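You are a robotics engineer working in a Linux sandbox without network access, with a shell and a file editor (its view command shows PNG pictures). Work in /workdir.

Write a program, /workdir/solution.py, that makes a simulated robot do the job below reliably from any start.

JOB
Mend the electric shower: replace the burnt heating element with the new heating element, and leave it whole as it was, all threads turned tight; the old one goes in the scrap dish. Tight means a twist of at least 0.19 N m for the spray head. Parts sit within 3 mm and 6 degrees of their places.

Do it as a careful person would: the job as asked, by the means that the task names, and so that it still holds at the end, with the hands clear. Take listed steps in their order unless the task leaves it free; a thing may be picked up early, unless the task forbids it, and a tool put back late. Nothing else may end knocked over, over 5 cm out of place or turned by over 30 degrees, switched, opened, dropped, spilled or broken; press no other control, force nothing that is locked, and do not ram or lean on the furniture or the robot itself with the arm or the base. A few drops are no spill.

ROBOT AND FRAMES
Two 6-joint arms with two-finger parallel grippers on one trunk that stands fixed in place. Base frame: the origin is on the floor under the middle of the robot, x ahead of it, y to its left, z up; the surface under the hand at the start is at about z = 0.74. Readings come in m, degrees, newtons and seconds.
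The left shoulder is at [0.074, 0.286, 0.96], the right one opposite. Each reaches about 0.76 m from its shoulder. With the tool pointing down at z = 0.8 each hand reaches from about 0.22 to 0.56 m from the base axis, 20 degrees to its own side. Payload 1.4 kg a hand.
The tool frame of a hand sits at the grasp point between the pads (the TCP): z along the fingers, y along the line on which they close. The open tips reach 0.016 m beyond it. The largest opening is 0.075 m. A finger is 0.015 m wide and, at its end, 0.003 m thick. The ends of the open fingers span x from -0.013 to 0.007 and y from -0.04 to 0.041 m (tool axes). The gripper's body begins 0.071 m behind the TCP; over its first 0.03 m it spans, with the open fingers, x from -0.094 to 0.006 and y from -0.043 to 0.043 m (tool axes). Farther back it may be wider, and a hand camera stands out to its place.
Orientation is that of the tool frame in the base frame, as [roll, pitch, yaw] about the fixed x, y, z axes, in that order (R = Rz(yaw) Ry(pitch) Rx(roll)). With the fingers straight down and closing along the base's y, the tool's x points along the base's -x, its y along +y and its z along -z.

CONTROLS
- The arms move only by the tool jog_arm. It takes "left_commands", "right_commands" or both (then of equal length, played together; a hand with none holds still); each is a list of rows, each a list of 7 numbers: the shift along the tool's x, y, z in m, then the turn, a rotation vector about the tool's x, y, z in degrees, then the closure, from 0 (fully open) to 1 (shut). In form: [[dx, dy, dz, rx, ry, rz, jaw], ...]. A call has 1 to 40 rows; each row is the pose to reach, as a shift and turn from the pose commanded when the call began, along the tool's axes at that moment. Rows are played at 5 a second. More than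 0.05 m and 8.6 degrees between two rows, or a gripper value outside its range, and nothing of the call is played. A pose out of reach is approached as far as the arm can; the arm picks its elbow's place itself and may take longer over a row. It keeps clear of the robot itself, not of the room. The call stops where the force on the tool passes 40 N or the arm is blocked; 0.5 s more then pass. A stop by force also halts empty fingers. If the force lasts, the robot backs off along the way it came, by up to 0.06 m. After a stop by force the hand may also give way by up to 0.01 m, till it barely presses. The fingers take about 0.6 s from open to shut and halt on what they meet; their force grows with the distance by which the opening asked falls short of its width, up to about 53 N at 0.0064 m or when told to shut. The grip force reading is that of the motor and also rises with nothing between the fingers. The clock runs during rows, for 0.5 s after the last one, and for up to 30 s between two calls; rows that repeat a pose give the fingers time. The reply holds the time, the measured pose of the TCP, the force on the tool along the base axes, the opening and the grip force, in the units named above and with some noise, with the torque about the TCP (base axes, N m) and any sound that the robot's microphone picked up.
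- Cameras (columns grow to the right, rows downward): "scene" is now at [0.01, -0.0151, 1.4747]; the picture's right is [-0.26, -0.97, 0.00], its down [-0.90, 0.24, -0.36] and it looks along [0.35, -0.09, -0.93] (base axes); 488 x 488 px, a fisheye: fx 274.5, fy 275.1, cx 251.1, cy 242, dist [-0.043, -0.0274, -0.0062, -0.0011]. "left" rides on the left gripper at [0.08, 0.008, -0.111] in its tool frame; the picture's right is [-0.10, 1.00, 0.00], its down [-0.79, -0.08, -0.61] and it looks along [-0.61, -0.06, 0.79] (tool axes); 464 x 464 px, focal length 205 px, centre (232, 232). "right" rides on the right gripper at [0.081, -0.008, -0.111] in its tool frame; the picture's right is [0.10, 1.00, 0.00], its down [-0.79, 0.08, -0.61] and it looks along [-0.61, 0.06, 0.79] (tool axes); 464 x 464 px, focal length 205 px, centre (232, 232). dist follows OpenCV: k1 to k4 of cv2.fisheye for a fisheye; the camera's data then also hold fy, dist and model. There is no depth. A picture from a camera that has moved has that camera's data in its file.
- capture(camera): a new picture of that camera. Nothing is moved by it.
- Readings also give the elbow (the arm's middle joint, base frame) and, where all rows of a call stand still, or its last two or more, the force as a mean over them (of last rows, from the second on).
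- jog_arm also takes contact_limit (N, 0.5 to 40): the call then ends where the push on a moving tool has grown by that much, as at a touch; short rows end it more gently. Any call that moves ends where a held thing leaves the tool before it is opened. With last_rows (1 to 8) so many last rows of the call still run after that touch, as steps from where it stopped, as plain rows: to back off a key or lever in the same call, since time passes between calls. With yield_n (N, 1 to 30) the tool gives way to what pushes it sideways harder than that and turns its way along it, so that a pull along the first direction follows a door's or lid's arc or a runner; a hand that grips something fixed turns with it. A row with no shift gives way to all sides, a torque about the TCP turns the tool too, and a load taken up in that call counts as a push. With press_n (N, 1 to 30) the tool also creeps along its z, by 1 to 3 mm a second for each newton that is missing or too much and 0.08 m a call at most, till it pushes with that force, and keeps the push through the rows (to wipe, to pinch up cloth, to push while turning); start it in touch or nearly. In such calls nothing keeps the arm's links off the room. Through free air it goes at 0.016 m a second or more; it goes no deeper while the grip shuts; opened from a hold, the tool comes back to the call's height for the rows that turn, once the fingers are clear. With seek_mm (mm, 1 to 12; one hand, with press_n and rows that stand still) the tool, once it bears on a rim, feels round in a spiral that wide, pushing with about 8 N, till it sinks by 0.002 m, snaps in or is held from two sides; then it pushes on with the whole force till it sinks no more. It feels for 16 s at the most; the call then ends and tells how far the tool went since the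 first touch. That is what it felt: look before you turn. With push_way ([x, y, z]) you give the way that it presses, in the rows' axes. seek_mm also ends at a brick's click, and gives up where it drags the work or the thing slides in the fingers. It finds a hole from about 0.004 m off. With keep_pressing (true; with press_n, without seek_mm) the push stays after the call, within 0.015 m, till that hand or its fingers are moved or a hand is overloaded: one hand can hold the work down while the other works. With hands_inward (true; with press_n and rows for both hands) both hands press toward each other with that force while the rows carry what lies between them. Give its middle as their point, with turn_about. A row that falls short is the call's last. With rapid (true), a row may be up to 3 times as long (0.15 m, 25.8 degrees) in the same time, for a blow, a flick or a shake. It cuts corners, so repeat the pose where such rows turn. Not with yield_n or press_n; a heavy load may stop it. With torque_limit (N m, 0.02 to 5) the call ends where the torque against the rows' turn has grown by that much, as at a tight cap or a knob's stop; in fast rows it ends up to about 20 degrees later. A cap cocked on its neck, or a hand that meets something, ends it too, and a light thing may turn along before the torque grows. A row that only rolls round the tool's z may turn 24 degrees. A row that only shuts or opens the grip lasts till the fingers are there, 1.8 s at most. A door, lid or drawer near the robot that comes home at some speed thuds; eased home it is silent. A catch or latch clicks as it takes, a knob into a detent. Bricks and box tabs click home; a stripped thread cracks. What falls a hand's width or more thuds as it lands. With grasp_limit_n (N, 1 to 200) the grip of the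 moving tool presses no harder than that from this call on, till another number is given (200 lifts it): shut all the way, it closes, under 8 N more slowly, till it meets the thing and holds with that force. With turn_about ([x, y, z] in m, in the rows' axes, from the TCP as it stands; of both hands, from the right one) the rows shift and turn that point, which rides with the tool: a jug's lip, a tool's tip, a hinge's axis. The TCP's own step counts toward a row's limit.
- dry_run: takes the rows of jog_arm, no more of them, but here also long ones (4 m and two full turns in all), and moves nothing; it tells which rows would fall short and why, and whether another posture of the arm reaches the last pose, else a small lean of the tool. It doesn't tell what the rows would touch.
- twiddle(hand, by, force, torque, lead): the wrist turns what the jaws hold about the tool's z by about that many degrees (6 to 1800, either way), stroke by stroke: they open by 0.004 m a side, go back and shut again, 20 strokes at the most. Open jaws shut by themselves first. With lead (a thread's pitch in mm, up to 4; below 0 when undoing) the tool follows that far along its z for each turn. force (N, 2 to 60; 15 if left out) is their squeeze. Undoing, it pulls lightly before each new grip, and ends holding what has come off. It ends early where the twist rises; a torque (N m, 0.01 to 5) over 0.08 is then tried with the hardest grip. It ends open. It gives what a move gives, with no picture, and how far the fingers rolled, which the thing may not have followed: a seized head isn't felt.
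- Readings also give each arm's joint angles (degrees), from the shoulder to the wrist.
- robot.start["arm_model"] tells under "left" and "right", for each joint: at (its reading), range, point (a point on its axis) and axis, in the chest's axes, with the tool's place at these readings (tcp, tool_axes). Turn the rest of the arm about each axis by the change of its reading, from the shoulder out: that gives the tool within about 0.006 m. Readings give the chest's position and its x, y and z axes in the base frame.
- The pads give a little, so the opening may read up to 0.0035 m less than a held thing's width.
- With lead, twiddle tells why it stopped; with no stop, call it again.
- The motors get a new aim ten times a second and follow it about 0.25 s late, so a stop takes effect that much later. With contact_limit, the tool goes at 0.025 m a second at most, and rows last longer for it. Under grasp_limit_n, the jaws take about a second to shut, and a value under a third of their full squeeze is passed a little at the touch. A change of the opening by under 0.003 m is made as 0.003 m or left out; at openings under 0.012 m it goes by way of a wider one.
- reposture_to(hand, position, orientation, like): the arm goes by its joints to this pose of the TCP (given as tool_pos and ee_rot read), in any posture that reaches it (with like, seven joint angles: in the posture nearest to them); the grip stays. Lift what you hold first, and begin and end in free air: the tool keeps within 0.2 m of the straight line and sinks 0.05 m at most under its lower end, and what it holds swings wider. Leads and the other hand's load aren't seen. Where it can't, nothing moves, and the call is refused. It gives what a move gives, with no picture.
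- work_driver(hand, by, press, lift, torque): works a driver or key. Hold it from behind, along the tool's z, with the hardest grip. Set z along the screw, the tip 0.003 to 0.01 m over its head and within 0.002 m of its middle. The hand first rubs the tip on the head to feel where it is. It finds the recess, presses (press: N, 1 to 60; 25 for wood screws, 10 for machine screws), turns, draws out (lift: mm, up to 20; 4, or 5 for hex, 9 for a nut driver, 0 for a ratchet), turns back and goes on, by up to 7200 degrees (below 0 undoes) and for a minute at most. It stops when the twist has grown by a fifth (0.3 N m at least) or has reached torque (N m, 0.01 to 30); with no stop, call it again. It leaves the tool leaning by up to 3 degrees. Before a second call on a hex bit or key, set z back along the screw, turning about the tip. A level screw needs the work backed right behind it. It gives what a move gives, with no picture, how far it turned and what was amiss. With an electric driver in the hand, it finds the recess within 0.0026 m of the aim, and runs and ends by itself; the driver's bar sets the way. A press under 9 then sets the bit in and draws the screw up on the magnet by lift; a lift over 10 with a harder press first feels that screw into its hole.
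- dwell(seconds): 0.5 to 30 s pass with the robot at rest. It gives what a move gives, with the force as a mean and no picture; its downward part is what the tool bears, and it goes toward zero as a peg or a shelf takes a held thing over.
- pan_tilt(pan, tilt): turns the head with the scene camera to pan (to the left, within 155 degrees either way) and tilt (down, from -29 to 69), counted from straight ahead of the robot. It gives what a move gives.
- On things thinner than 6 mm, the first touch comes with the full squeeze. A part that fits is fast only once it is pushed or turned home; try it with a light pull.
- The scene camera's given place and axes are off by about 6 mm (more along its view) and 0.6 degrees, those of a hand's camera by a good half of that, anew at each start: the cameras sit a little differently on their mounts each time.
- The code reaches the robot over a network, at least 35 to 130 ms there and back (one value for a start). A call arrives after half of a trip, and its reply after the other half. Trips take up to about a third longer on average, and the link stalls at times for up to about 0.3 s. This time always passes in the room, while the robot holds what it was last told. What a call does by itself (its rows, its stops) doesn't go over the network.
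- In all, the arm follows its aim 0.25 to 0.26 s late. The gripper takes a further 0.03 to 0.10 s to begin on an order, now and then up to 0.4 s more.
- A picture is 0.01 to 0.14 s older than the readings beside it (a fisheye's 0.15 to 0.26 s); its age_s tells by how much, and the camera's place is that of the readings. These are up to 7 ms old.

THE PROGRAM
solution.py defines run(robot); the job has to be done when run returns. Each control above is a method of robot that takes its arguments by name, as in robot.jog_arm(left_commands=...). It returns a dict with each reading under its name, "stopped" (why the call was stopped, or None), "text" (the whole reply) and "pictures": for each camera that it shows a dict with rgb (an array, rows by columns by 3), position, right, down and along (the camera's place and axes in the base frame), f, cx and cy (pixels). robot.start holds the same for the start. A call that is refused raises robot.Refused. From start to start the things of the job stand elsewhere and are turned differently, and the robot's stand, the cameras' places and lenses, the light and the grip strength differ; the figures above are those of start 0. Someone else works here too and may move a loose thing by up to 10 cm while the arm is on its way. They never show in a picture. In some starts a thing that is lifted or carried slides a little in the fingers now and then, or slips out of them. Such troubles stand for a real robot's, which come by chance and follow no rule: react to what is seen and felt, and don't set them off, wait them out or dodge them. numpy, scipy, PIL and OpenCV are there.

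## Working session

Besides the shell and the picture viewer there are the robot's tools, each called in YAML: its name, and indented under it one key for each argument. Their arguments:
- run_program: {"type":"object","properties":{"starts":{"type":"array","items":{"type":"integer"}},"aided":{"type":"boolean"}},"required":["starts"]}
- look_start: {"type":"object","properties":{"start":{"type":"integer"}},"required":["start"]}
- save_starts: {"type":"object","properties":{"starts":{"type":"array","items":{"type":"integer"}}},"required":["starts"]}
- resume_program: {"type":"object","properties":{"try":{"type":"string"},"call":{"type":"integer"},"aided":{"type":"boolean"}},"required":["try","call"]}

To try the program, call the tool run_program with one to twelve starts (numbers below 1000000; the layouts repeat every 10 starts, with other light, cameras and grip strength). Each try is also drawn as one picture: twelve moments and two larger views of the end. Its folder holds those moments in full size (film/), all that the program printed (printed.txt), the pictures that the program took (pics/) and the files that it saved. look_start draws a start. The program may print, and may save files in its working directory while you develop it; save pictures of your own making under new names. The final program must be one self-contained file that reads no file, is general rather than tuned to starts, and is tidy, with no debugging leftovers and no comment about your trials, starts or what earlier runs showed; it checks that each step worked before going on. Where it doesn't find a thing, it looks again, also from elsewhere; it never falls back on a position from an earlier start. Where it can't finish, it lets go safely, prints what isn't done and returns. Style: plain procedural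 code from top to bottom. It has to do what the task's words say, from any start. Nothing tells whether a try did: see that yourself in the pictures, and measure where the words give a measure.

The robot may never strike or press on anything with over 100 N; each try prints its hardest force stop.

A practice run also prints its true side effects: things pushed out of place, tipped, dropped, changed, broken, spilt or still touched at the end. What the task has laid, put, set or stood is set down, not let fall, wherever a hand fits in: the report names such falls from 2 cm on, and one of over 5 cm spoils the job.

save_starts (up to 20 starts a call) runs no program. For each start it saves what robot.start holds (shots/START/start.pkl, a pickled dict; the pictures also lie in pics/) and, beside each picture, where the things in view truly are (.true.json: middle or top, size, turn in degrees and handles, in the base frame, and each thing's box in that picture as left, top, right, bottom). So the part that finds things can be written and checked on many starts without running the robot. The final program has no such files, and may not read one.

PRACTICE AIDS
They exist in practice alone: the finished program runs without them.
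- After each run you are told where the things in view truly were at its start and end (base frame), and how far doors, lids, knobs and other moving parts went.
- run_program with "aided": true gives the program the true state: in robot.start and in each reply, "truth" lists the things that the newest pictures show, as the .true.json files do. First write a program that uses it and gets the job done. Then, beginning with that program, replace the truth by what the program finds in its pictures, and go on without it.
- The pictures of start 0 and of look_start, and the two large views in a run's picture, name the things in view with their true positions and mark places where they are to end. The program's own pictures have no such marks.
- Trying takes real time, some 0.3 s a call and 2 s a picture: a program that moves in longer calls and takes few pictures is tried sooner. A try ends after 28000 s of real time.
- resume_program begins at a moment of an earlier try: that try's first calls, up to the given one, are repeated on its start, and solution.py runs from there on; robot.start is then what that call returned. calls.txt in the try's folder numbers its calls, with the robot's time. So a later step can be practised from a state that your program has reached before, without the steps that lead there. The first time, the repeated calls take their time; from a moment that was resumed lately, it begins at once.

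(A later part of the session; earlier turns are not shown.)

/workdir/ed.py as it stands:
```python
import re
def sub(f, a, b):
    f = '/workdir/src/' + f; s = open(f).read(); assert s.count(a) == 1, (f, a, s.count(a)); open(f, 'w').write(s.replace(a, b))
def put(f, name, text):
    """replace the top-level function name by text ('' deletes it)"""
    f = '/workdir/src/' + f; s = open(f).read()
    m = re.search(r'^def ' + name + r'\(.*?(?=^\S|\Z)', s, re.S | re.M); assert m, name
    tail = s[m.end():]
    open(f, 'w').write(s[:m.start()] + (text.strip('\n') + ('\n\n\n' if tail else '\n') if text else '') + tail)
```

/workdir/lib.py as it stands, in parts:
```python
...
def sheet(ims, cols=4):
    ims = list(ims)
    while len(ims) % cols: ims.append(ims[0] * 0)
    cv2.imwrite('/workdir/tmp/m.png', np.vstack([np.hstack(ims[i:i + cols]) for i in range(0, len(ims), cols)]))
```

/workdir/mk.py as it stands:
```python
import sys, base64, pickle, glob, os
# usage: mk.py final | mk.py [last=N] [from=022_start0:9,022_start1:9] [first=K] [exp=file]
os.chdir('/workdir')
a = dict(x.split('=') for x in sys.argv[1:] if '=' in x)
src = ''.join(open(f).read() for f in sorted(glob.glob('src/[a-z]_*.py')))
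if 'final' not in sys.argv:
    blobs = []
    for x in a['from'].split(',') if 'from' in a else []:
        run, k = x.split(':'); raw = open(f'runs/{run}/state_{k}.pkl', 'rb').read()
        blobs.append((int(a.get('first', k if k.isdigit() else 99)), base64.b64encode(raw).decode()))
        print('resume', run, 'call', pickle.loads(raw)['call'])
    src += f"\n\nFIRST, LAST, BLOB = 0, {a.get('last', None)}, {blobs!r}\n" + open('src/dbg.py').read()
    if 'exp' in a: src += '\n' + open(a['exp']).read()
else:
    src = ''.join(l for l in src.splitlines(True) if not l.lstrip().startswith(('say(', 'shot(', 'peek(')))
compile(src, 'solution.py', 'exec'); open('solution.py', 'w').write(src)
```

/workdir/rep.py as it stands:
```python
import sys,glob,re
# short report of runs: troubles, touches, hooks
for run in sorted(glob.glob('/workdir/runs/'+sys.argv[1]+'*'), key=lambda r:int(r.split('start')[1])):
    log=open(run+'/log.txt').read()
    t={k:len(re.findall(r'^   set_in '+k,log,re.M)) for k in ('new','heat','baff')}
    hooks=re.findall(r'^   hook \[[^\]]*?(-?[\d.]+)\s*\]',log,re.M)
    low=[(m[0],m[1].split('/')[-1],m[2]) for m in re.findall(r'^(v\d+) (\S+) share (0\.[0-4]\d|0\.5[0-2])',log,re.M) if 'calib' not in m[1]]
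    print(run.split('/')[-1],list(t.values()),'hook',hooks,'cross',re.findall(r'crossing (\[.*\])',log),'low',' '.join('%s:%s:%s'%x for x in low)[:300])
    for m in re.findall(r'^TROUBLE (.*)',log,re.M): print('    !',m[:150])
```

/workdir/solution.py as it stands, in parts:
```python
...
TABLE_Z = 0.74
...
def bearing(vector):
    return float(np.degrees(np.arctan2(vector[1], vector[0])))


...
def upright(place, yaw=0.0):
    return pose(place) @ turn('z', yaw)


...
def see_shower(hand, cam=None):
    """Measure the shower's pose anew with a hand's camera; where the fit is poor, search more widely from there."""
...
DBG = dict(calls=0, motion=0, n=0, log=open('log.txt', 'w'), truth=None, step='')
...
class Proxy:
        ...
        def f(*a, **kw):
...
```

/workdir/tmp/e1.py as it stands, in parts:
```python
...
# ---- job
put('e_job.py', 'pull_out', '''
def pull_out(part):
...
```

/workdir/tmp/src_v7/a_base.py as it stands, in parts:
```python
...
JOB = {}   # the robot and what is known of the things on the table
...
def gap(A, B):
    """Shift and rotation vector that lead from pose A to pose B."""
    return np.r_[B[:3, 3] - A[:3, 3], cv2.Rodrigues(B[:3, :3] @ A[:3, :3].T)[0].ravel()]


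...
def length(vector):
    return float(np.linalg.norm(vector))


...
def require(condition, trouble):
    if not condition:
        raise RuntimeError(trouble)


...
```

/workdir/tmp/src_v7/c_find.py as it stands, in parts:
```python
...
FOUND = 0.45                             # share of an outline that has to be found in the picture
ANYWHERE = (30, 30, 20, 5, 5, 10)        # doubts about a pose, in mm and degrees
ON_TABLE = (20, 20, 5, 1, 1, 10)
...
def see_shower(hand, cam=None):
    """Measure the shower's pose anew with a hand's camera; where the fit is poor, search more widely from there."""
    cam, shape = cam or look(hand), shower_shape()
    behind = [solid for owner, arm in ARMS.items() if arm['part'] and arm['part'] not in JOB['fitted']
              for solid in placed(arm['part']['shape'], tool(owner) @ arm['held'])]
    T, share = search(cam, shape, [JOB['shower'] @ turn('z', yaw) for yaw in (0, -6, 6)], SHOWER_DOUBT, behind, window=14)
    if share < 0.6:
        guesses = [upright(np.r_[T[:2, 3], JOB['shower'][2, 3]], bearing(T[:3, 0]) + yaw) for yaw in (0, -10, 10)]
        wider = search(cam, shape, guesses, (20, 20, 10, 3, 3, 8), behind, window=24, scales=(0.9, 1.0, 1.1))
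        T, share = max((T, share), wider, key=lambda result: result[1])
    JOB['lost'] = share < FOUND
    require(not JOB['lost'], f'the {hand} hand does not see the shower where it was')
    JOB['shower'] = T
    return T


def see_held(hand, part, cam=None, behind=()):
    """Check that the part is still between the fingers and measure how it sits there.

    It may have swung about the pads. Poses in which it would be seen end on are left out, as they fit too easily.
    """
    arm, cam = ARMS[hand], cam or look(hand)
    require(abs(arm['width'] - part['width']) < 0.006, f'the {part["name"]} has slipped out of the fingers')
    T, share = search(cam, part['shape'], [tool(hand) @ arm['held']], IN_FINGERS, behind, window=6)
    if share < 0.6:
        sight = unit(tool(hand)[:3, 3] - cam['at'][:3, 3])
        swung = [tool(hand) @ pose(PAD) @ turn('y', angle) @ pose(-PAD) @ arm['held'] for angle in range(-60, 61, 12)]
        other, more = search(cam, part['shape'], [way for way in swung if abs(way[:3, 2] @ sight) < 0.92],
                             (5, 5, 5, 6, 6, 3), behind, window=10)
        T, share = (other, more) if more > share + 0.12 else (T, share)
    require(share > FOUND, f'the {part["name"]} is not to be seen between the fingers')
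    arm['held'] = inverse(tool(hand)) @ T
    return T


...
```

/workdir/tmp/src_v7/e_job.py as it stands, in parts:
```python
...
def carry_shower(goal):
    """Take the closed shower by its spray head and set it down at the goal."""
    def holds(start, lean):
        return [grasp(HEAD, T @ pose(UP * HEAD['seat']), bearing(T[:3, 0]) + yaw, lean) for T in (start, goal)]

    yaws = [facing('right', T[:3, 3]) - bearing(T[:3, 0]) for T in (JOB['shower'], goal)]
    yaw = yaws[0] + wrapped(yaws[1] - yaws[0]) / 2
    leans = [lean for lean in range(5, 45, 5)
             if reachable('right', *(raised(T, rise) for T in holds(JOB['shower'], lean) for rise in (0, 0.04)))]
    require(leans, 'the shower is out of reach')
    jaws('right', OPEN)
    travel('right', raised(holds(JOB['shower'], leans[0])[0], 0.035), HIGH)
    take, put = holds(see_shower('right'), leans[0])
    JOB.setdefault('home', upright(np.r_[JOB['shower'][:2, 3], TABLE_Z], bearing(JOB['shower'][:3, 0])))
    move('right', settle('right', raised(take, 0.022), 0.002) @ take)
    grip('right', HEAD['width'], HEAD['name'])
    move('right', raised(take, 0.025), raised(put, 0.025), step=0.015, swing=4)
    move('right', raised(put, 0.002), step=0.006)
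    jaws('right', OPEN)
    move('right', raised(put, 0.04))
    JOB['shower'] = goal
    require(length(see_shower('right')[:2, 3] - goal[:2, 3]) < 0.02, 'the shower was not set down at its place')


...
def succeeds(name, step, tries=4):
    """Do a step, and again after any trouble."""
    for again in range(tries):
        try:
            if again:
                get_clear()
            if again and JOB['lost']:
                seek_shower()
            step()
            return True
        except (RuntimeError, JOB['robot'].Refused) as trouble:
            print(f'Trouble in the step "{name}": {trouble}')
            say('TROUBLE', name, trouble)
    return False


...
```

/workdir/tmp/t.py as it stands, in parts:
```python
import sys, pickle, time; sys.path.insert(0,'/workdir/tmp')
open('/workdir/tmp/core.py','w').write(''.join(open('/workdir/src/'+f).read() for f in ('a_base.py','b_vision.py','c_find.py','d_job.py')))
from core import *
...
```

run_program:
  starts: [63,64,65,66,67,68,69,70,71,72,74,76]
  aided: true

```text
start 63: the program ran to its end; ended at 548 s after 372 calls; force stops 0; side effects: none; picture: runs/056_start63/film.png
truly, at the start (base frame, m): electric shower middle [0.504, -0.083, 0.77], turned -94.0 degrees; new heating element middle [0.464, -0.263, 0.771], turned -89.0 degrees; spray head middle [0.503, -0.101, 0.822], turned -94.0 degrees; scrap dish top [0.486, 0.239, 0.744], turned -64.0 degrees; card holder middle [0.464, -0.263, 0.747], turned -89.0 degrees; scrap dish middle [0.486, 0.239, 0.752], turned -64.0 degrees
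truly, at the end (base frame, m): electric shower middle [0.498, -0.084, 0.77], turned -93.0 degrees; spray head middle [0.497, -0.102, 0.822], turned -19.0 degrees; burnt heating element middle [0.478, 0.244, 0.757], turned -45.0 degrees; scrap dish top [0.486, 0.239, 0.744], turned -64.0 degrees; card holder middle [0.461, -0.264, 0.747], turned -89.0 degrees; scrap dish middle [0.486, 0.239, 0.752], turned -64.0 degrees
truly, parts that move: kitchen light switch slides from 0 (shut) to 4 (open) mm: -0 at the start, -0 to -0 on the way, -0 at the end
The shower is mended.

start 64: the program ran to its end; ended at 589 s after 397 calls; force stops 0; side effects: none; picture: runs/056_start64/film.png
truly, at the start (base frame, m): electric shower middle [0.518, -0.066, 0.77], turned -108.0 degrees; new heating element middle [0.417, -0.336, 0.752], turned 77.0 degrees; spray head middle [0.513, -0.083, 0.822], turned -108.0 degrees; scrap dish top [0.476, 0.182, 0.744], turned -101.0 degrees; scrap dish middle [0.476, 0.182, 0.752], turned -101.0 degrees; card holder middle [0.51, -0.271, 0.747], turned -104.0 degrees
truly, at the end (base frame, m): electric shower middle [0.511, -0.066, 0.77], turned -107.0 degrees; spray head middle [0.505, -0.084, 0.822], turned -32.0 degrees; burnt heating element middle [0.472, 0.177, 0.757], turned -40.0 degrees; scrap dish top [0.475, 0.182, 0.744], turned -101.0 degrees; scrap dish middle [0.475, 0.182, 0.752], turned -101.0 degrees; card holder middle [0.51, -0.271, 0.747], turned -104.0 degrees
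truly, parts that move: kitchen light switch slides from 0 (shut) to 4 (open) mm: -0 at the start, -0 to -0 on the way, -0 at the end
The shower is mended.

start 65: the program ran to its end; ended at 548 s after 371 calls; force stops 0; side effects: none; picture: runs/056_start65/film.png
truly, at the start (base frame, m): electric shower middle [0.493, -0.101, 0.77], turned -110.0 degrees; new heating element middle [0.497, -0.357, 0.771], turned -100.0 degrees; spray head middle [0.487, -0.117, 0.822], turned -110.0 degrees; scrap dish top [0.505, 0.119, 0.744], turned -93.0 degrees; card holder middle [0.497, -0.357, 0.747], turned -100.0 degrees; scrap dish middle [0.505, 0.119, 0.752], turned -93.0 degrees
truly, at the end (base frame, m): electric shower middle [0.49, -0.101, 0.77], turned -109.0 degrees; spray head middle [0.484, -0.118, 0.822], turned -33.0 degrees; burnt heating element middle [0.51, 0.134, 0.757], turned -46.0 degrees; scrap dish top [0.505, 0.119, 0.744], turned -93.0 degrees; card holder middle [0.494, -0.357, 0.747], turned -100.0 degrees; scrap dish middle [0.505, 0.119, 0.752], turned -93.0 degrees
truly, parts that move: kitchen light switch slides from 0 (shut) to 4 (open) mm: -0 at the start, -0 to -0 on the way, -0 at the end
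The shower is mended.

start 66: the program ran to its end; ended at 774 s after 513 calls; force stops 0; side effects: none; picture: runs/056_start66/film.png
truly, at the start (base frame, m): electric shower middle [0.502, 0.048, 0.77], turned -88.0 degrees; new heating element middle [0.549, -0.175, 0.752], turned 57.0 degrees; spray head middle [0.502, 0.03, 0.822], turned -88.0 degrees; scrap dish top [0.475, 0.285, 0.744], turned -84.0 degrees; card holder middle [0.443, -0.194, 0.747], turned -93.0 degrees; scrap dish middle [0.475, 0.285, 0.752], turned -84.0 degrees
truly, at the end (base frame, m): electric shower middle [0.498, 0.05, 0.77], turned -86.0 degrees; spray head middle [0.499, 0.032, 0.822], turned 6.0 degrees; burnt heating element middle [0.466, 0.273, 0.757], turned -95.0 degrees; scrap dish top [0.475, 0.285, 0.744], turned -84.0 degrees; scrap dish middle [0.475, 0.285, 0.752], turned -84.0 degrees; card holder middle [0.443, -0.194, 0.747], turned -93.0 degrees
truly, parts that move: kitchen light switch slides from 0 (shut) to 4 (open) mm: -0 at the start, -0 to -0 on the way, -0 at the end
Trouble in the step "take off the spray head": a move was stopped: stopped in row 20 (right hand): the held thing left the tool; the commanded pose is now the measured one
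Trouble in the step "lay the burnt element in the dish": the burnt element is not where it was
Trouble in the step "put the shower back": a move was stopped: stopped in row 5 (right hand): the held thing left the tool; the commanded pose is now the measured one
The shower is mended.

start 67: the program ran to its end; ended at 559 s after 391 calls; force stops 0; side effects: none; picture: runs/056_start67/film.png
truly, at the start (base frame, m): electric shower middle [0.508, -0.085, 0.77], turned -103.0 degrees; new heating element middle [0.488, -0.265, 0.771], turned -115.0 degrees; spray head middle [0.505, -0.102, 0.822], turned -103.0 degrees; scrap dish top [0.482, 0.206, 0.744], turned -78.0 degrees; card holder middle [0.488, -0.265, 0.747], turned -115.0 degrees; scrap dish middle [0.482, 0.206, 0.752], turned -78.0 degrees
truly, at the end (base frame, m): electric shower middle [0.499, -0.084, 0.77], turned -102.0 degrees; spray head middle [0.496, -0.101, 0.822], turned -28.0 degrees; burnt heating element middle [0.474, 0.216, 0.756], turned -47.0 degrees; scrap dish top [0.482, 0.206, 0.744], turned -78.0 degrees; card holder middle [0.485, -0.265, 0.747], turned -115.0 degrees; scrap dish middle [0.482, 0.206, 0.752], turned -78.0 degrees
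truly, parts that move: kitchen light switch slides from 0 (shut) to 4 (open) mm: -0 at the start, -0 to -0 on the way, -0 at the end
The shower is mended.

start 68: the program ran to its end; ended at 600 s after 415 calls; force stops 0; side effects: none; picture: runs/056_start68/film.png
truly, at the start (base frame, m): electric shower middle [0.503, -0.029, 0.77], turned -105.0 degrees; new heating element middle [0.361, -0.157, 0.752], turned -30.0 degrees; spray head middle [0.498, -0.047, 0.822], turned -105.0 degrees; scrap dish top [0.479, 0.195, 0.744], turned -90.0 degrees; card holder middle [0.501, -0.256, 0.747], turned -87.0 degrees; scrap dish middle [0.479, 0.195, 0.752], turned -90.0 degrees
truly, at the end (base frame, m): electric shower middle [0.494, -0.031, 0.77], turned -104.0 degrees; spray head middle [0.489, -0.049, 0.822], turned -31.0 degrees; burnt heating element middle [0.475, 0.206, 0.757], turned -48.0 degrees; scrap dish top [0.479, 0.195, 0.744], turned -90.0 degrees; card holder middle [0.501, -0.256, 0.747], turned -87.0 degrees; scrap dish middle [0.479, 0.195, 0.752], turned -90.0 degrees
truly, parts that move: kitchen light switch slides from 0 (shut) to 4 (open) mm: -0 at the start, -0 to -0 on the way, -0 at the end
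The shower is mended.

start 69: the program ran to its end; ended at 579 s after 390 calls; force stops 0; side effects: none; picture: runs/056_start69/film.png
truly, at the start (base frame, m): electric shower middle [0.513, -0.078, 0.77], turned -102.0 degrees; new heating element middle [0.473, -0.317, 0.771], turned -67.0 degrees; spray head middle [0.509, -0.095, 0.822], turned -102.0 degrees; scrap dish top [0.505, 0.179, 0.744], turned -69.0 degrees; card holder middle [0.473, -0.317, 0.747], turned -67.0 degrees; scrap dish middle [0.505, 0.179, 0.752], turned -69.0 degrees
truly, at the end (base frame, m): electric shower middle [0.514, -0.083, 0.77], turned -110.0 degrees; spray head middle [0.508, -0.1, 0.822], turned -37.0 degrees; burnt heating element middle [0.522, 0.173, 0.757], turned -42.0 degrees; scrap dish top [0.505, 0.179, 0.744], turned -69.0 degrees; card holder middle [0.469, -0.319, 0.747], turned -66.0 degrees; scrap dish middle [0.505, 0.179, 0.752], turned -69.0 degrees
The shower is mended.

start 70: the program ran to its end; ended at 552 s after 379 calls; force stops 0; side effects: none; picture: runs/056_start70/film.png
truly, at the start (base frame, m): electric shower middle [0.537, -0.132, 0.77], turned -80.0 degrees; new heating element middle [0.512, -0.335, 0.771], turned -67.0 degrees; spray head middle [0.54, -0.15, 0.822], turned -80.0 degrees; scrap dish top [0.483, 0.173, 0.744], turned -76.0 degrees; scrap dish middle [0.483, 0.173, 0.752], turned -76.0 degrees; card holder middle [0.512, -0.335, 0.747], turned -67.0 degrees
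truly, at the end (base frame, m): electric shower middle [0.531, -0.133, 0.77], turned -80.0 degrees; spray head middle [0.534, -0.151, 0.822], turned -4.0 degrees; burnt heating element middle [0.48, 0.177, 0.757], turned -44.0 degrees; scrap dish top [0.483, 0.173, 0.744], turned -76.0 degrees; card holder middle [0.509, -0.334, 0.747], turned -67.0 degrees; scrap dish middle [0.483, 0.173, 0.752], turned -76.0 degrees
truly, parts that move: kitchen light switch slides from 0 (shut) to 4 (open) mm: -0 at the start, -0 to -0 on the way, -0 at the end
The shower is mended.

start 71: the program ran to its end; ended at 609 s after 410 calls; force stops 0; side effects: none; picture: runs/056_start71/film.png
truly, at the start (base frame, m): electric shower middle [0.499, -0.131, 0.77], turned -97.0 degrees; new heating element middle [0.526, -0.285, 0.752], turned -91.0 degrees; spray head middle [0.497, -0.148, 0.822], turned -97.0 degrees; scrap dish top [0.508, 0.172, 0.744], turned -88.0 degrees; card holder middle [0.457, -0.311, 0.747], turned -88.0 degrees; scrap dish middle [0.508, 0.172, 0.752], turned -88.0 degrees
truly, at the end (base frame, m): electric shower middle [0.495, -0.13, 0.77], turned -96.0 degrees; spray head middle [0.493, -0.148, 0.822], turned -23.0 degrees; burnt heating element middle [0.508, 0.183, 0.757], turned -50.0 degrees; scrap dish top [0.508, 0.172, 0.744], turned -88.0 degrees; card holder middle [0.457, -0.311, 0.747], turned -88.0 degrees; scrap dish middle [0.508, 0.172, 0.752], turned -88.0 degrees
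Trouble in the step "put the shower back": a move was stopped: stopped in row 8 (right hand): the held thing left the tool; the commanded pose is now the measured one
The shower is mended.

start 72: the program ran to its end; ended at 592 s after 417 calls; force stops 0; side effects: none; picture: runs/056_start72/film.png
truly, at the start (base frame, m): electric shower middle [0.514, -0.123, 0.77], turned -72.0 degrees; new heating element middle [0.494, -0.371, 0.771], turned -103.0 degrees; spray head middle [0.52, -0.14, 0.822], turned -72.0 degrees; scrap dish top [0.525, 0.112, 0.744], turned -111.0 degrees; card holder middle [0.494, -0.371, 0.747], turned -103.0 degrees; scrap dish middle [0.525, 0.112, 0.752], turned -111.0 degrees
truly, at the end (base frame, m): electric shower middle [0.508, -0.124, 0.77], turned -72.0 degrees; spray head middle [0.513, -0.141, 0.822], turned 4.0 degrees; burnt heating element middle [0.528, 0.117, 0.757], turned -48.0 degrees; scrap dish top [0.524, 0.112, 0.744], turned -111.0 degrees; card holder middle [0.491, -0.371, 0.747], turned -103.0 degrees; scrap dish middle [0.524, 0.112, 0.752], turned -111.0 degrees
truly, parts that move: kitchen light switch slides from 0 (shut) to 4 (open) mm: -0 at the start, -0 to -0 on the way, -0 at the end
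Trouble in the step "put the shower back": a move was stopped: stopped in row 10 (right hand): the held thing left the tool; the commanded pose is now the measured one
Trouble in the step "put the shower back": the right hand does not see the shower where it was
The shower is mended.

start 74: the program ran to its end; ended at 601 s after 422 calls; force stops 0; side effects: none; picture: runs/056_start74/film.png
truly, at the start (base frame, m): electric shower middle [0.518, -0.066, 0.77], turned -108.0 degrees; new heating element middle [0.417, -0.336, 0.752], turned 77.0 degrees; spray head middle [0.513, -0.083, 0.822], turned -108.0 degrees; scrap dish top [0.476, 0.182, 0.744], turned -101.0 degrees; card holder middle [0.51, -0.271, 0.747], turned -104.0 degrees; scrap dish middle [0.476, 0.182, 0.752], turned -101.0 degrees
truly, at the end (base frame, m): electric shower middle [0.51, -0.067, 0.77], turned -107.0 degrees; spray head middle [0.505, -0.084, 0.822], turned -29.0 degrees; burnt heating element middle [0.478, 0.184, 0.757], turned -40.0 degrees; scrap dish top [0.476, 0.182, 0.744], turned -101.0 degrees; scrap dish middle [0.476, 0.182, 0.752], turned -101.0 degrees; card holder middle [0.51, -0.271, 0.747], turned -104.0 degrees
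truly, parts that move: kitchen light switch slides from 0 (shut) to 4 (open) mm: -0 at the start, -0 to -0 on the way, -0 at the end
Trouble in the step "bring the shower closer": a move was stopped: stopped in row 5 (right hand): the held thing left the tool; the commanded pose is now the measured one
The shower is mended.

start 76: the program ran to its end; ended at 659 s after 451 calls; force stops 0; side effects: none; picture: runs/056_start76/film.png
truly, at the start (base frame, m): electric shower middle [0.502, 0.048, 0.77], turned -88.0 degrees; new heating element middle [0.549, -0.175, 0.752], turned 57.0 degrees; spray head middle [0.502, 0.03, 0.822], turned -88.0 degrees; scrap dish top [0.475, 0.285, 0.744], turned -84.0 degrees; scrap dish middle [0.475, 0.285, 0.752], turned -84.0 degrees; card holder middle [0.443, -0.194, 0.747], turned -93.0 degrees
truly, at the end (base frame, m): electric shower middle [0.497, 0.05, 0.77], turned -87.0 degrees; spray head middle [0.497, 0.032, 0.822], turned -12.0 degrees; burnt heating element middle [0.471, 0.3, 0.757], turned 91.0 degrees; scrap dish top [0.475, 0.285, 0.744], turned -84.0 degrees; scrap dish middle [0.475, 0.285, 0.752], turned -84.0 degrees; card holder middle [0.443, -0.194, 0.747], turned -93.0 degrees
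truly, parts that move: kitchen light switch slides from 0 (shut) to 4 (open) mm: -0 at the start, -0 to -0 on the way, -0 at the end
The shower is mended.
```

```bash
cd /workdir && python3 rep.py 056 | cut -c1-230; for s in 66 71 72 74; do echo "--- $s"; grep -n -B3 -A1 "carry_shower.*left the tool" runs/056_start$s/log.txt | cut -c1-200; done; echo; grep -h "carry_shower r n" runs/056_start6[345]/log.txt | cut -c1-190 | head -24
```

```text
056_start63 [2, 1, 1] hook ['11.2'] cross [] low v2:spot_shower:0.05 v3:spot_shower:0.06 v39:pins:0.00 v46:see_held:0.51 v47:see_held:0.52 v83:see_shower:0.52 v84:see_shower:0.52
056_start64 [2, 1, 1] hook ['10.9'] cross ['[ 0.9  7.9 -0.1]'] low v2:spot_shower:0.11 v3:spot_shower:0.14 v40:pins:0.00
056_start65 [3, 1, 1] hook ['11.7'] cross [] low v2:spot_shower:0.04 v3:spot_shower:0.21 v13:see_shower:0.51 v14:see_shower:0.51 v38:pins:0.00 v81:see_shower:0.48 v82:see_shower:0.48
056_start66 [3, 1, 1] hook ['11.7'] cross ['[0.3 3.  1.7]'] low v2:spot_shower:0.06 v3:spot_shower:0.08 v34:see_loose:0.21 v35:improved:0.38 v36:improved:0.40 v75:pins:0.00
    ! take off the spray head a move was stopped: stopped in row 20 (right hand): the held thing left the tool; the commanded pose is now the measured one
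    ! lay the burnt element in the dish the burnt element is not where it was
    ! put the shower back a move was stopped: stopped in row 5 (right hand): the held thing left the tool; the commanded pose is now the measured one
056_start67 [2, 2, 1] hook ['10.9'] cross [] low v2:spot_shower:0.05 v3:spot_shower:0.06 v37:pins:0.00
056_start68 [4, 1, 1] hook ['10.7'] cross ['[ -2.2 -16.    0.6]'] low v2:spot_shower:0.12 v3:spot_shower:0.06 v49:pins:0.00
056_start69 [5, 3, 1] hook ['11.1'] cross [] low v2:spot_shower:0.15 v3:spot_shower:0.06 v38:pins:0.00
056_start70 [2, 2, 1] hook ['12.1'] cross [] low v2:spot_shower:0.21 v3:spot_shower:0.03 v38:pins:0.00
056_start71 [3, 1, 1] hook ['11.3'] cross ['[ -2.4 -17.    0.5]'] low v2:spot_shower:0.13 v3:spot_shower:0.07 v42:pins:0.00 v88:see_shower:0.39
    ! put the shower back a move was stopped: stopped in row 8 (right hand): the held thing left the tool; the commanded pose is now the measured one
056_start72 [3, 1, 2] hook ['10.5'] cross [] low v2:spot_shower:0.19 v3:spot_shower:0.04 v37:pins:0.00 v86:see_shower:0.10 v87:see_shower:0.11 v89:spot_shower:0.18 v90:spot_shower:0.05
    ! put the shower back a move was stopped: stopped in row 10 (right hand): the held thing left the tool; the commanded pose is now the measured one
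    ! put the shower back the right hand does not see the shower where it was
056_start74 [5, 1, 1] hook ['11.2'] cross ['[ -2.2 -12.8   3.5]'] low v2:spot_shower:0.20 v3:spot_shower:0.16 v44:pins:0.00
    ! bring the shower closer a move was stopped: stopped in row 5 (right hand): the held thing left the tool; the commanded pose is now the measured one
056_start76 [3, 2, 1] hook ['11.'] cross ['[0.5 3.2 1.7]'] low v2:spot_shower:0.03 v3:spot_shower:0.08 v60:pins:0.00
--- 66
568-  #489 t739 put_back/carry_shower/settle r n2 p[351.2 -59.3 876. ] lag[ 0.7 -0.8  2.4][-0.  -0.2 -0.3] F[1.4, 0.8, 0.8] T[-0.01, 0.05, -0.01] w0.0749 
569-  #490 t740 put_back/carry_shower r n1 p[350.7 -59.7 852.8] lag[ 0.7 -1.6  2.5][ 0.1 -0.2 -0.3] F[-1.4, -1.4, 0.0] T[-0.05, 0.01, 0.0] w0.0749 
570-  #491 t741 carry_shower/grip/jaws r n1 p[350.5 -59.3 852.9] lag[ 0.5 -1.2  2.6][ 0.1 -0.3 -0.1] F[0.1, 0.2, 0.3] T[-0.04, 0.02, -0.01] w0.0574 
571:  #492 t743 put_back/carry_shower r n14 p[380.8 -39.5 876. ] lag[-118.9  -62.    -0.4][ 0.2 -0.   5.1] F[-0.3, -1.0, -1.0] T[0.01, 0.04, 0.06] w0.0 stopped in row 5 (right hand): the held thing le
572-TROUBLE put the shower back a move was stopped: stopped in row 5 (right hand): the held thing left the tool; the commanded pose is now the measured one
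--- 71
447-  #386 t575 put_back/carry_shower/settle r n2 p[385.  -20.4 887.6] lag[ 0.5 -0.2  2.2][ 0.2 -0.1 -0.1] F[0.6, 0.2, 0.5] T[0.01, 0.03, 0.03] w0.0746 
448-  #387 t576 put_back/carry_shower r n1 p[386.  -19.4 866.5] lag[1.3 1.4 3.9][ 0.3 -0.3  0. ] F[-0.7, -0.6, 0.6] T[0.04, 0.04, -0.01] w0.0746 
449-  #388 t577 carry_shower/grip/jaws r n1 p[386.2 -20.6 866. ] lag[1.5 0.2 3.4][ 0.2 -0.  -0.1] F[0.5, 0.4, 1.3] T[-0.11, 0.06, 0.0] w0.056 
450:  #389 t580 put_back/carry_shower r n13 p[440.8 -80.5 887.7] lag[-55.1  61.8   1.4][ 0.2 -0.4 11.2] F[2.9, 1.3, -0.4] T[0.06, 0.06, 0.03] w0.0 stopped in row 8 (right hand): the held thing left th
451-TROUBLE put the shower back a move was stopped: stopped in row 8 (right hand): the held thing left the tool; the commanded pose is now the measured one
--- 72
441-  #382 t545 put_back/carry_shower/settle r n2 p[369.2 -46.7 886.3] lag[ 0.2 -0.1  3.1][ 0.1 -0.1 -0.1] F[-0.6, -1.4, 1.3] T[0.0, 0.0, 0.02] w0.075 
442-  #383 t546 put_back/carry_shower r n1 p[368.3 -47.1 862.1] lag[-0.7 -0.6  2.5][ 0.1  0.  -0.1] F[0.1, 0.4, 1.1] T[-0.08, 0.08, 0.01] w0.075 
443-  #384 t547 carry_shower/grip/jaws r n1 p[368.6 -47.  862.4] lag[-0.4 -0.5  2.8][ 0.1  0.  -0. ] F[-0.5, -0.4, 0.3] T[0.07, -0.04, 0.03] w0.0571 
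444:  #385 t550 put_back/carry_shower r n14 p[ 460.2 -102.   885.8] lag[-58.1  37.2   1.1][ 0.1 -0.5 -2.4] F[-0.4, -0.4, 0.1] T[0.0, 0.0, 0.01] w0.0 stopped in row 10 (right hand): the held thing left
445-TROUBLE put the shower back a move was stopped: stopped in row 10 (right hand): the held thing left the tool; the commanded pose is now the measured one
--- 74
25-  #23 t28 bring_closer/carry_shower/settle r n2 p[508.4 -79.7 881.3] lag[-1.2  1.1 -0.5][-0.   0.2  0.1] F[5.6, 3.5, 0.7] T[0.0, 0.08, 0.01] w0.0745 
26-  #24 t28 bring_closer/carry_shower r n1 p[507.5 -81.3 855.4] lag[-3.  -0.1 -4.7][-0.3  1.   0.1] F[2.9, 2.0, 1.8] T[0.02, 0.01, 0.02] w0.0745 
27-  #25 t30 carry_shower/grip/jaws r n1 p[507.5 -81.  857.1] lag[-3.   0.2 -3. ][-0.2  0.6  0.1] F[-2.2, -1.0, -0.2] T[0.03, 0.09, 0.01] w0.0569 
28:  #26 t32 bring_closer/carry_shower r n12 p[478.3 -69.9 880.9] lag[ 92.9 -43.2  -3.1][ -0.4   0.4 -26. ] F[-1.4, -1.0, -1.1] T[0.0, -0.04, -0.04] w0.0 stopped in row 5 (right hand): the held thing 
29-TROUBLE bring the shower closer a move was stopped: stopped in row 5 (right hand): the held thing left the tool; the commanded pose is now the measured one

  #24 t29 bring_closer/carry_shower r n1 p[501.3 -97.6 859.9] lag[1.1 0.9 1.7][ 0.   0.2 -0.1] F[2.0, 1.0, 0.5] T[0.05, 0.04, 0.02] w0.075 
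  #26 t33 bring_closer/carry_shower r n11 p[379.5 -34.8 871.7] lag[ -3.6  -2.8 -13.1][-1.2  1.5 -0.2] F[1.7, 1.2, -4.1] T[-0.03, 0.0, 0.01] w0.057 
  #27 t34 bring_closer/carry_shower r n4 p[381.5 -34.  858.1] lag[-1.8 -2.2 -3.6][-0.4  0.6 -0.3] F[0.9, -0.3, 1.4] T[0.05, -0.12, -0.03] w0.057 
  #29 t36 bring_closer/carry_shower r n2 p[384.2 -32.9 895. ] lag[ 1.2 -0.9 -4.8][-0.2  0.3 -0.1] F[-1.2, 0.5, -0.2] T[0.01, -0.02, 0.01] w0.075 
  #365 t536 put_back/carry_shower r n1 p[368.5 -38.5 859.4] lag[ 0.7 -0.4  1.9][ 0.2 -0.1  0.3] F[0.7, 0.2, 1.7] T[-0.02, 0.05, -0.03] w0.075 
  #367 t541 put_back/carry_shower r n12 p[497.8 -99.7 874.5] lag[ -3.1  -1.3 -10.1][-0.9  0.9  0.1] F[-3.7, -1.9, -3.7] T[-0.02, -0.03, 0.03] w0.0557 
  #368 t542 put_back/carry_shower r n4 p[ 497.1 -100.3  859.9] lag[-4.  -2.  -1.7][-0.9  1.2  0.1] F[1.2, 0.2, 4.5] T[0.03, -0.11, -0.02] w0.0557 
  #370 t544 put_back/carry_shower r n2 p[500.7 -98.4 896.4] lag[-0.   0.1 -3.2][-0.2 -0.   0.3] F[-1.7, -0.9, -1.7] T[0.03, -0.09, 0.0] w0.0748 
  #24 t30 bring_closer/carry_shower r n1 p[509.  -81.3 855.4] lag[-1.7 -0.5 -3.8][-0.1  1.2 -0. ] F[-0.2, 0.6, 0.1] T[0.03, 0.02, -0.02] w0.0749 
  #26 t34 bring_closer/carry_shower r n11 p[389.4 -38.4 872. ] lag[ -2.6  -3.6 -12.6][-1.7  1.7 -0.4] F[2.2, 2.0, -3.2] T[-0.05, 0.02, -0.03] w0.0569 
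  #27 t36 bring_closer/carry_shower r n4 p[390.4 -37.9 857.8] lag[-1.7 -3.3 -3.7][-1.   0.8 -0.4] F[-0.4, 0.0, 2.2] T[0.1, -0.02, 0.02] w0.0569 
  #29 t38 bring_closer/carry_shower r n2 p[392.4 -36.3 895. ] lag[ 0.6 -1.4 -4.7][-0.5  0.  -0.2] F[-0.7, -0.9, -0.5] T[0.03, -0.05, -0.03] w0.0749 
  #390 t577 put_back/carry_shower r n1 p[391.6 -33.6 860.1] lag[-0.4 -1.   1.9][ 0.2  0.3 -0.1] F[-2.1, -2.0, -0.2] T[-0.02, 0.0, 0.02] w0.0749 
  #392 t582 put_back/carry_shower r n11 p[506.9 -80.5 873. ] lag[ -3.    0.1 -10.9][-0.2  1.3  0.2] F[-4.6, -1.8, -4.0] T[0.01, -0.02, 0.0] w0.0558 
  #393 t583 put_back/carry_shower r n4 p[505.2 -81.7 861.2] lag[-5.  -1.3  0.3][-0.2  1.4  0.2] F[1.6, 0.7, 1.7] T[-0.02, -0.04, -0.01] w0.0558 
  #395 t585 put_back/carry_shower r n2 p[510.9 -79.1 904.3] lag[1.3 1.6 5.5][ 0.8 -1.1  0.2] F[1.9, 0.8, 0.2] T[-0.01, -0.03, 0.02] w0.0749 
  #24 t29 bring_closer/carry_shower r n1 p[ 484.2 -118.1  859.2] lag[-0.8  1.  -0.3][-0.   0.4 -0. ] F[1.2, -0.1, 1.0] T[-0.01, 0.06, 0.0] w0.075 
  #26 t34 bring_closer/carry_shower r n11 p[385.  -41.9 870.9] lag[ -2.8  -1.8 -11.8][-0.9  1.1 -0.2] F[4.1, 3.1, -2.4] T[-0.03, 0.05, 0.04] w0.057 
  #27 t35 bring_closer/carry_shower r n4 p[385.9 -42.1 860.1] lag[-1.9 -2.   0.4][-0.6  0.7 -0.2] F[2.1, 0.9, 4.4] T[0.09, -0.14, 0.02] w0.057 
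  #29 t38 bring_closer/carry_shower r n2 p[388.5 -40.3 894.8] lag[ 0.7 -0.1 -2.9][-0.3  0.3 -0.2] F[0.8, 0.9, -0.7] T[0.0, -0.04, 0.0] w0.075 
  #364 t536 put_back/carry_shower r n1 p[380.9 -43.  859.9] lag[-0.4 -0.3  2. ][0.2 0.  0.1] F[-0.4, 0.9, 0.4] T[-0.02, 0.07, 0.01] w0.0747 
  #366 t540 put_back/carry_shower r n11 p[ 482.6 -118.8  873.7] lag[-2.4 -0.2 -8.7][-0.3  0.7  0.3] F[-4.1, -2.3, -3.4] T[-0.02, -0.01, -0.01] w0.0557 
  #367 t542 put_back/carry_shower r n4 p[ 482.3 -118.9  859.7] lag[-2.8 -0.3  0.3][-0.2  0.6  0.3] F[2.4, 0.7, 4.2] T[0.04, -0.09, -0.02] w0.0557 
  #369 t544 put_back/carry_shower r n2 p[ 484.5 -118.4  896.1] lag[-0.4  0.2 -1.3][ 0.  -0.   0.3] F[-3.9, -0.2, -1.5] T[0.0, -0.02, -0.02] w0.0746 
```

```bash
cd /workdir && python3 - <<'EOF'
from lib import *
ims=[cv2.imread(f'/workdir/runs/056_start{s}/v{n:03d}.jpg') for s,n in ((65,13),(65,81),(63,83),(71,88),(71,89),(66,34),(66,36),(72,86))]
sheet(ims)
EOF
grep -h "see_shower share" runs/0{49,50,53,56}*/log.txt | awk '{k=$2; n[k]++; if(!(k in m)||$4<m[k])m[k]=$4; if($4<0.55)l[k]++; s[k]+=$4} END{for(k in n) print k,n[k],"min",m[k],"low",l[k]+0,"mean",s[k]/n[k]}'
```

```text
screw_on_head/hold_pipe/see_shower 68 min 0.48 low 26 mean 0.553529
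set_in/see_both/see_shower 419 min 0.36 low 2 mean 0.747399
take_off_head/hold_pipe/see_shower 61 min 0.50 low 8 mean 0.582131
take_off_baffle/grip_seated/see_shower 46 min 0.57 low 0 mean 0.696304
fit_part/leave_seated/see_shower 150 min 0.58 low 0 mean 0.7268
pull_out/hold_pipe/see_shower 82 min 0.55 low 0 mean 0.674268
screw_on_head/grip_seated/see_shower 37 min 0.61 low 0 mean 0.703784
put_back/carry_shower/see_shower 98 min 0.10 low 7 mean 0.623878
unscrew_head/grip_seated/see_shower 41 min 0.59 low 0 mean 0.701707
bring_closer/carry_shower/see_shower 101 min 0.50 low 8 mean 0.625248
fit_part/hook_on_head/see_shower 45 min 0.55 low 0 mean 0.640444
pull_out/grip_seated/see_shower 76 min 0.61 low 0 mean 0.745
```

View /workdir/tmp/m.png

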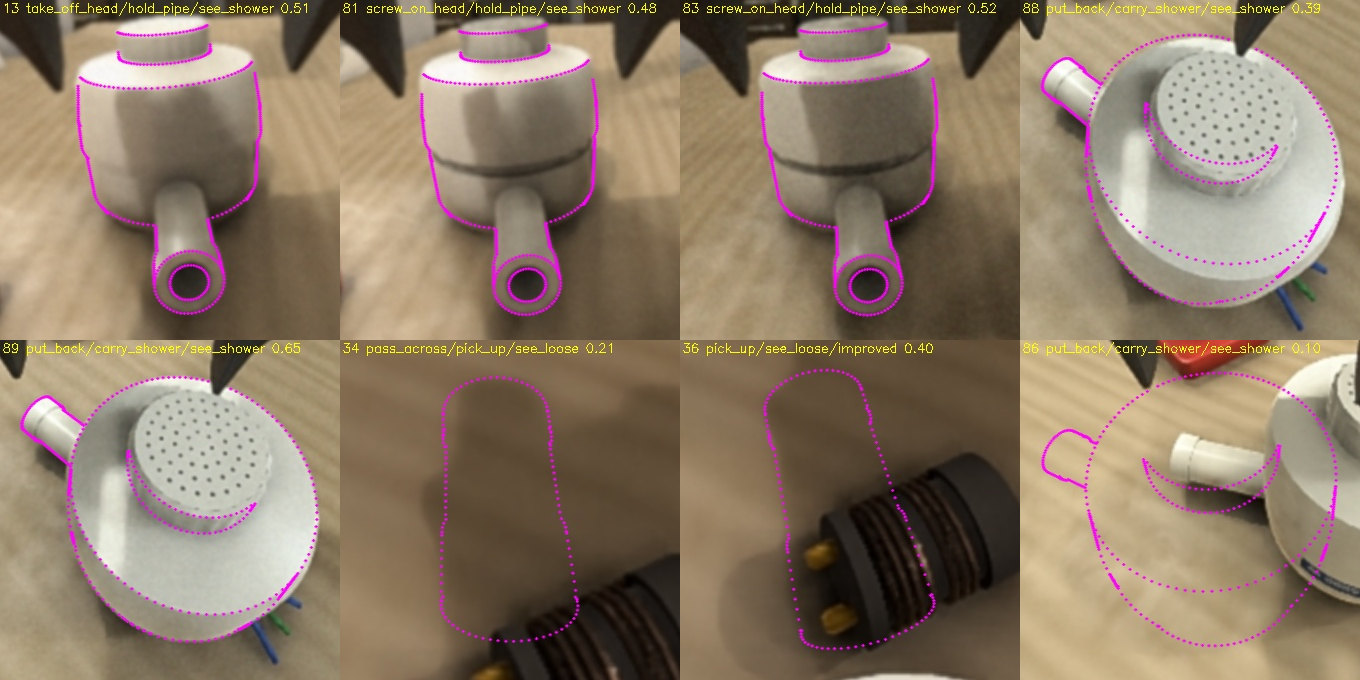

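```bash
cd /workdir && python3 - <<'EOF'
from ed import *
sub('c_find.py','''ANYWHERE = (30''','''STILL_THERE = 0.40                       # the same for a thing that is where it was expected
ANYWHERE = (30''')
sub('c_find.py',"""    JOB['lost'] = share < FOUND
    require(not JOB['lost'], f'the {hand} hand does not see the shower where it was')""","""    JOB['lost'] = share < (STILL_THERE if length(gap(JOB['shower'], T)[:3]) < 0.015 else FOUND)
    require(not JOB['lost'], f'the {hand} hand does not see the shower where it was')""")
sub('c_find.py',"""    require(share > FOUND, f'the {part["name"]} is not to be seen between the fingers')""","""    require(share > STILL_THERE, f'the {part["name"]} is not to be seen between the fingers')""")
EOF
grep -h "^v[0-9]* .* share" runs/0{49,50,53,56}*/log.txt | grep -v "see_shower\|spot_shower\|pins share" | awk '{k=$2; n[k]++; if(!(k in m)||$4<m[k])m[k]=$4; if($4<0.55)l[k]++; s[k]+=$4} END{for(k in n) print k,n[k],"min",m[k],"low",l[k]+0,"mean",s[k]/n[k]}' | sort; echo; for d in runs/0{49,50,53,56}*; do grep -m3 "spot_shower share" $d/log.txt | awk '{if($4>m)m=$4}END{printf "%s ",m}'; done; echo; grep -n "^== \(15\|14\|end\)" runs/056_start69/log.txt | cut -c1-120;  grep "carry_shower/see_shower\|learn_arm share" runs/056_start69/log.txt | cut -c1-120
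```

```text
fetch/hand_over/see_held 37 min 0.51 low 6 mean 0.666486
fetch/pick_up/see_held 161 min 0.56 low 0 mean 0.735901
fetch/pick_up/see_loose 215 min 0.19 low 9 mean 0.750884
find_shower/learn_arm 156 min 0.62 low 0 mean 0.773205
fit_part/hook_on_head/see_offered 80 min 0.55 low 0 mean 0.6635
fit_part/measure_pins/see_held 39 min 0.55 low 0 mean 0.655385
fit_part/measure_pins/see_offered 37 min 0.81 low 0 mean 0.876216
hand_over/see_in_depth/see_offered 32 min 0.55 low 0 mean 0.6475
lay/see_loose/improved 74 min 0.54 low 1 mean 0.878514
learn_left_arm/learn_arm 117 min 0.53 low 2 mean 0.681624
locate/look_on_shower/see_loose 16 min 0.45 low 11 mean 0.5625
locate/see_near/see_loose 30 min 0.59 low 0 mean 0.692667
park/set_down/see_held 115 min 0.56 low 0 mean 0.721652
pass_across/lay/see_loose 11 min 0.75 low 0 mean 0.917273
pass_across/pick_up/see_held 6 min 0.86 low 0 mean 0.901667
pass_across/pick_up/see_loose 11 min 0.21 low 1 mean 0.746364
pick_up/locate/look_on_shower 8 min 0.71 low 0 mean 0.79625
pick_up/locate/see_loose 32 min 0.21 low 8 mean 0.583438
pick_up/see_loose/improved 238 min 0.38 low 2 mean 0.775378
scrap/lay/see_loose 50 min 0.61 low 0 mean 0.9076
scrap/look_into_dish/see_held 42 min 0.85 low 0 mean 0.952857
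scrap/pick_up/see_held 2 min 0.97 low 0 mean 0.97
scrap/pick_up/see_loose 3 min 0.80 low 0 mean 0.893333
see_near/see_loose/improved 60 min 0.61 low 0 mean 0.702333
set_in/see_both/see_held 431 min 0.51 low 7 mean 0.697239
turn_round/lay/see_loose 12 min 0.55 low 0 mean 0.623333

0.68 0.65 0.69 0.58 0.67 0.60 0.67 0.63 0.66 0.60 0.69 0.62 0.63 0.62 0.59 0.67 0.61 0.71 0.64 0.67 0.65 0.67 0.67 0.66 0.64 0.65 0.62 0.68 0.67 0.61 0.66 0.64 0.67 0.63 0.57 0.70 0.58 0.66 0.67 
442:== 14 call 374 t=550.5 electric  [0.397, -0.029, 0.77] y-67.0 t0 [0.74, 0.8] | spray hea [0.404, -0.045, 0.822] y6.0
459:== 15 call 388 t=574.5 electric  [0.514, -0.083, 0.77] y-110.0 t0 [0.74, 0.8] | spray hea [0.508, -0.1, 0.822] y-37.
461:== end call 390 t=578.6 electric  [0.514, -0.083, 0.77] y-110.0 t0 [0.74, 0.8] | spray hea [0.508, -0.1, 0.822] y-37
v4 find_shower/learn_arm share 0.79 [527.7 -71.9 759.6] yaw80.6 tilt[-5.8 -2.4]
v5 find_shower/learn_arm share 0.76 [495.  -89.4 741.2] yaw79.5 tilt[-0.6  0. ]
v6 find_shower/learn_arm share 0.68 [496.8 -92.  745.1] yaw79.8 tilt[-0.9  0.9]
v7 find_shower/learn_arm share 0.77 [487.5 -90.2 738.8] yaw77.9 tilt[-0.3 -0.6]
v8 bring_closer/carry_shower/see_shower share 0.61 [ 507.8 -102.2  740.1] yaw69.1 tilt[-0.7  0.2]
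v9 bring_closer/carry_shower/see_shower share 0.58 [385.3 -36.9 741.1] yaw113.8 tilt[-0.3 -0.4]
v10 bring_closer/carry_shower/see_shower share 0.59 [385.3 -36.9 741.1] yaw113.8 tilt[-0.3 -0.4]
v11 learn_left_arm/learn_arm share 0.74 [404.5 -66.9 751.9] yaw112.8 tilt[-0.8  3.5]
v12 learn_left_arm/learn_arm share 0.73 [386.5 -36.2 739.4] yaw113.7 tilt[0.3 0.4]
v13 learn_left_arm/learn_arm share 0.63 [384.4 -37.6 738.6] yaw113.7 tilt[0.2 0.5]
v94 put_back/carry_shower/see_shower share 0.57 [380.4 -36.9 740.1] yaw113.6 tilt[-0.3 -0.3]
v95 put_back/carry_shower/see_shower share 0.57 [380.3 -36.9 740.1] yaw113.6 tilt[-0.3 -0.3]
v96 put_back/carry_shower/see_shower share 0.72 [ 505.5 -105.6  740.4] yaw69.4 tilt[-0.9  0.4]
```

```bash
cd /workdir && python3 - <<'EOF'
from ed import *
sub('e_job.py',"""    take, put = holds(see_shower('right'), leans[0])
    JOB.setdefault('home', upright(np.r_[JOB['shower'][:2, 3], TABLE_Z], bearing(JOB['shower'][:3, 0])))
""","""    pipe_way = bearing(JOB['shower'][:3, 0])
    take, put = holds(see_shower('right'), leans[0])
    JOB.setdefault('home', upright(np.r_[JOB['shower'][:2, 3], TABLE_Z], pipe_way))
""")
sub('e_job.py',"except (RuntimeError, JOB['robot'].Refused) as trouble:","except (RuntimeError, ValueError, JOB['robot'].Refused) as trouble:")
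EOF
python3 mk.py final; wc solution.py; python3 -m pyflakes solution.py 2>&1 | head; python3 - <<'EOF'
import ast,re
src=open('/workdir/solution.py').read(); t=ast.parse(src)
names=[n.id for n in ast.walk(t) if isinstance(n,ast.Name) and isinstance(n.ctx,ast.Load)]
for n in t.body:
    if isinstance(n,ast.FunctionDef):
        if n.name not in names and n.name!='run': print('unused func',n.name)
        st={x.id for x in ast.walk(n) if isinstance(x,ast.Name) and isinstance(x.ctx,ast.Store)}|{a.arg for f in ast.walk(n) if isinstance(f,(ast.FunctionDef,ast.Lambda)) for a in f.args.args}
        ld={x.id for x in ast.walk(n) if isinstance(x,ast.Name) and isinstance(x.ctx,ast.Load)}
        if st-ld-{'_'}: print('unused local',n.name,st-ld-{'_'})
    elif isinstance(n,ast.Assign):
        for x in ast.walk(n.targets[0]):
            if isinstance(x,ast.Name) and x.id not in names: print('unused const',x.id)
print([ (i+1,len(l)) for i,l in enumerate(src.splitlines()) if len(l)>125])
print(re.findall(r'.*(?:say\(|shot\(|peek|truth|DBG|trial|start \d).*',src))
EOF
```

```text
 1647  9546 75353 solution.py
python3.13: No module named pyflakes
[(272, 127), (353, 131), (356, 134), (358, 139), (360, 139), (440, 128), (525, 127), (569, 130), (765, 134), (854, 127), (1251, 129)]
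[]
```

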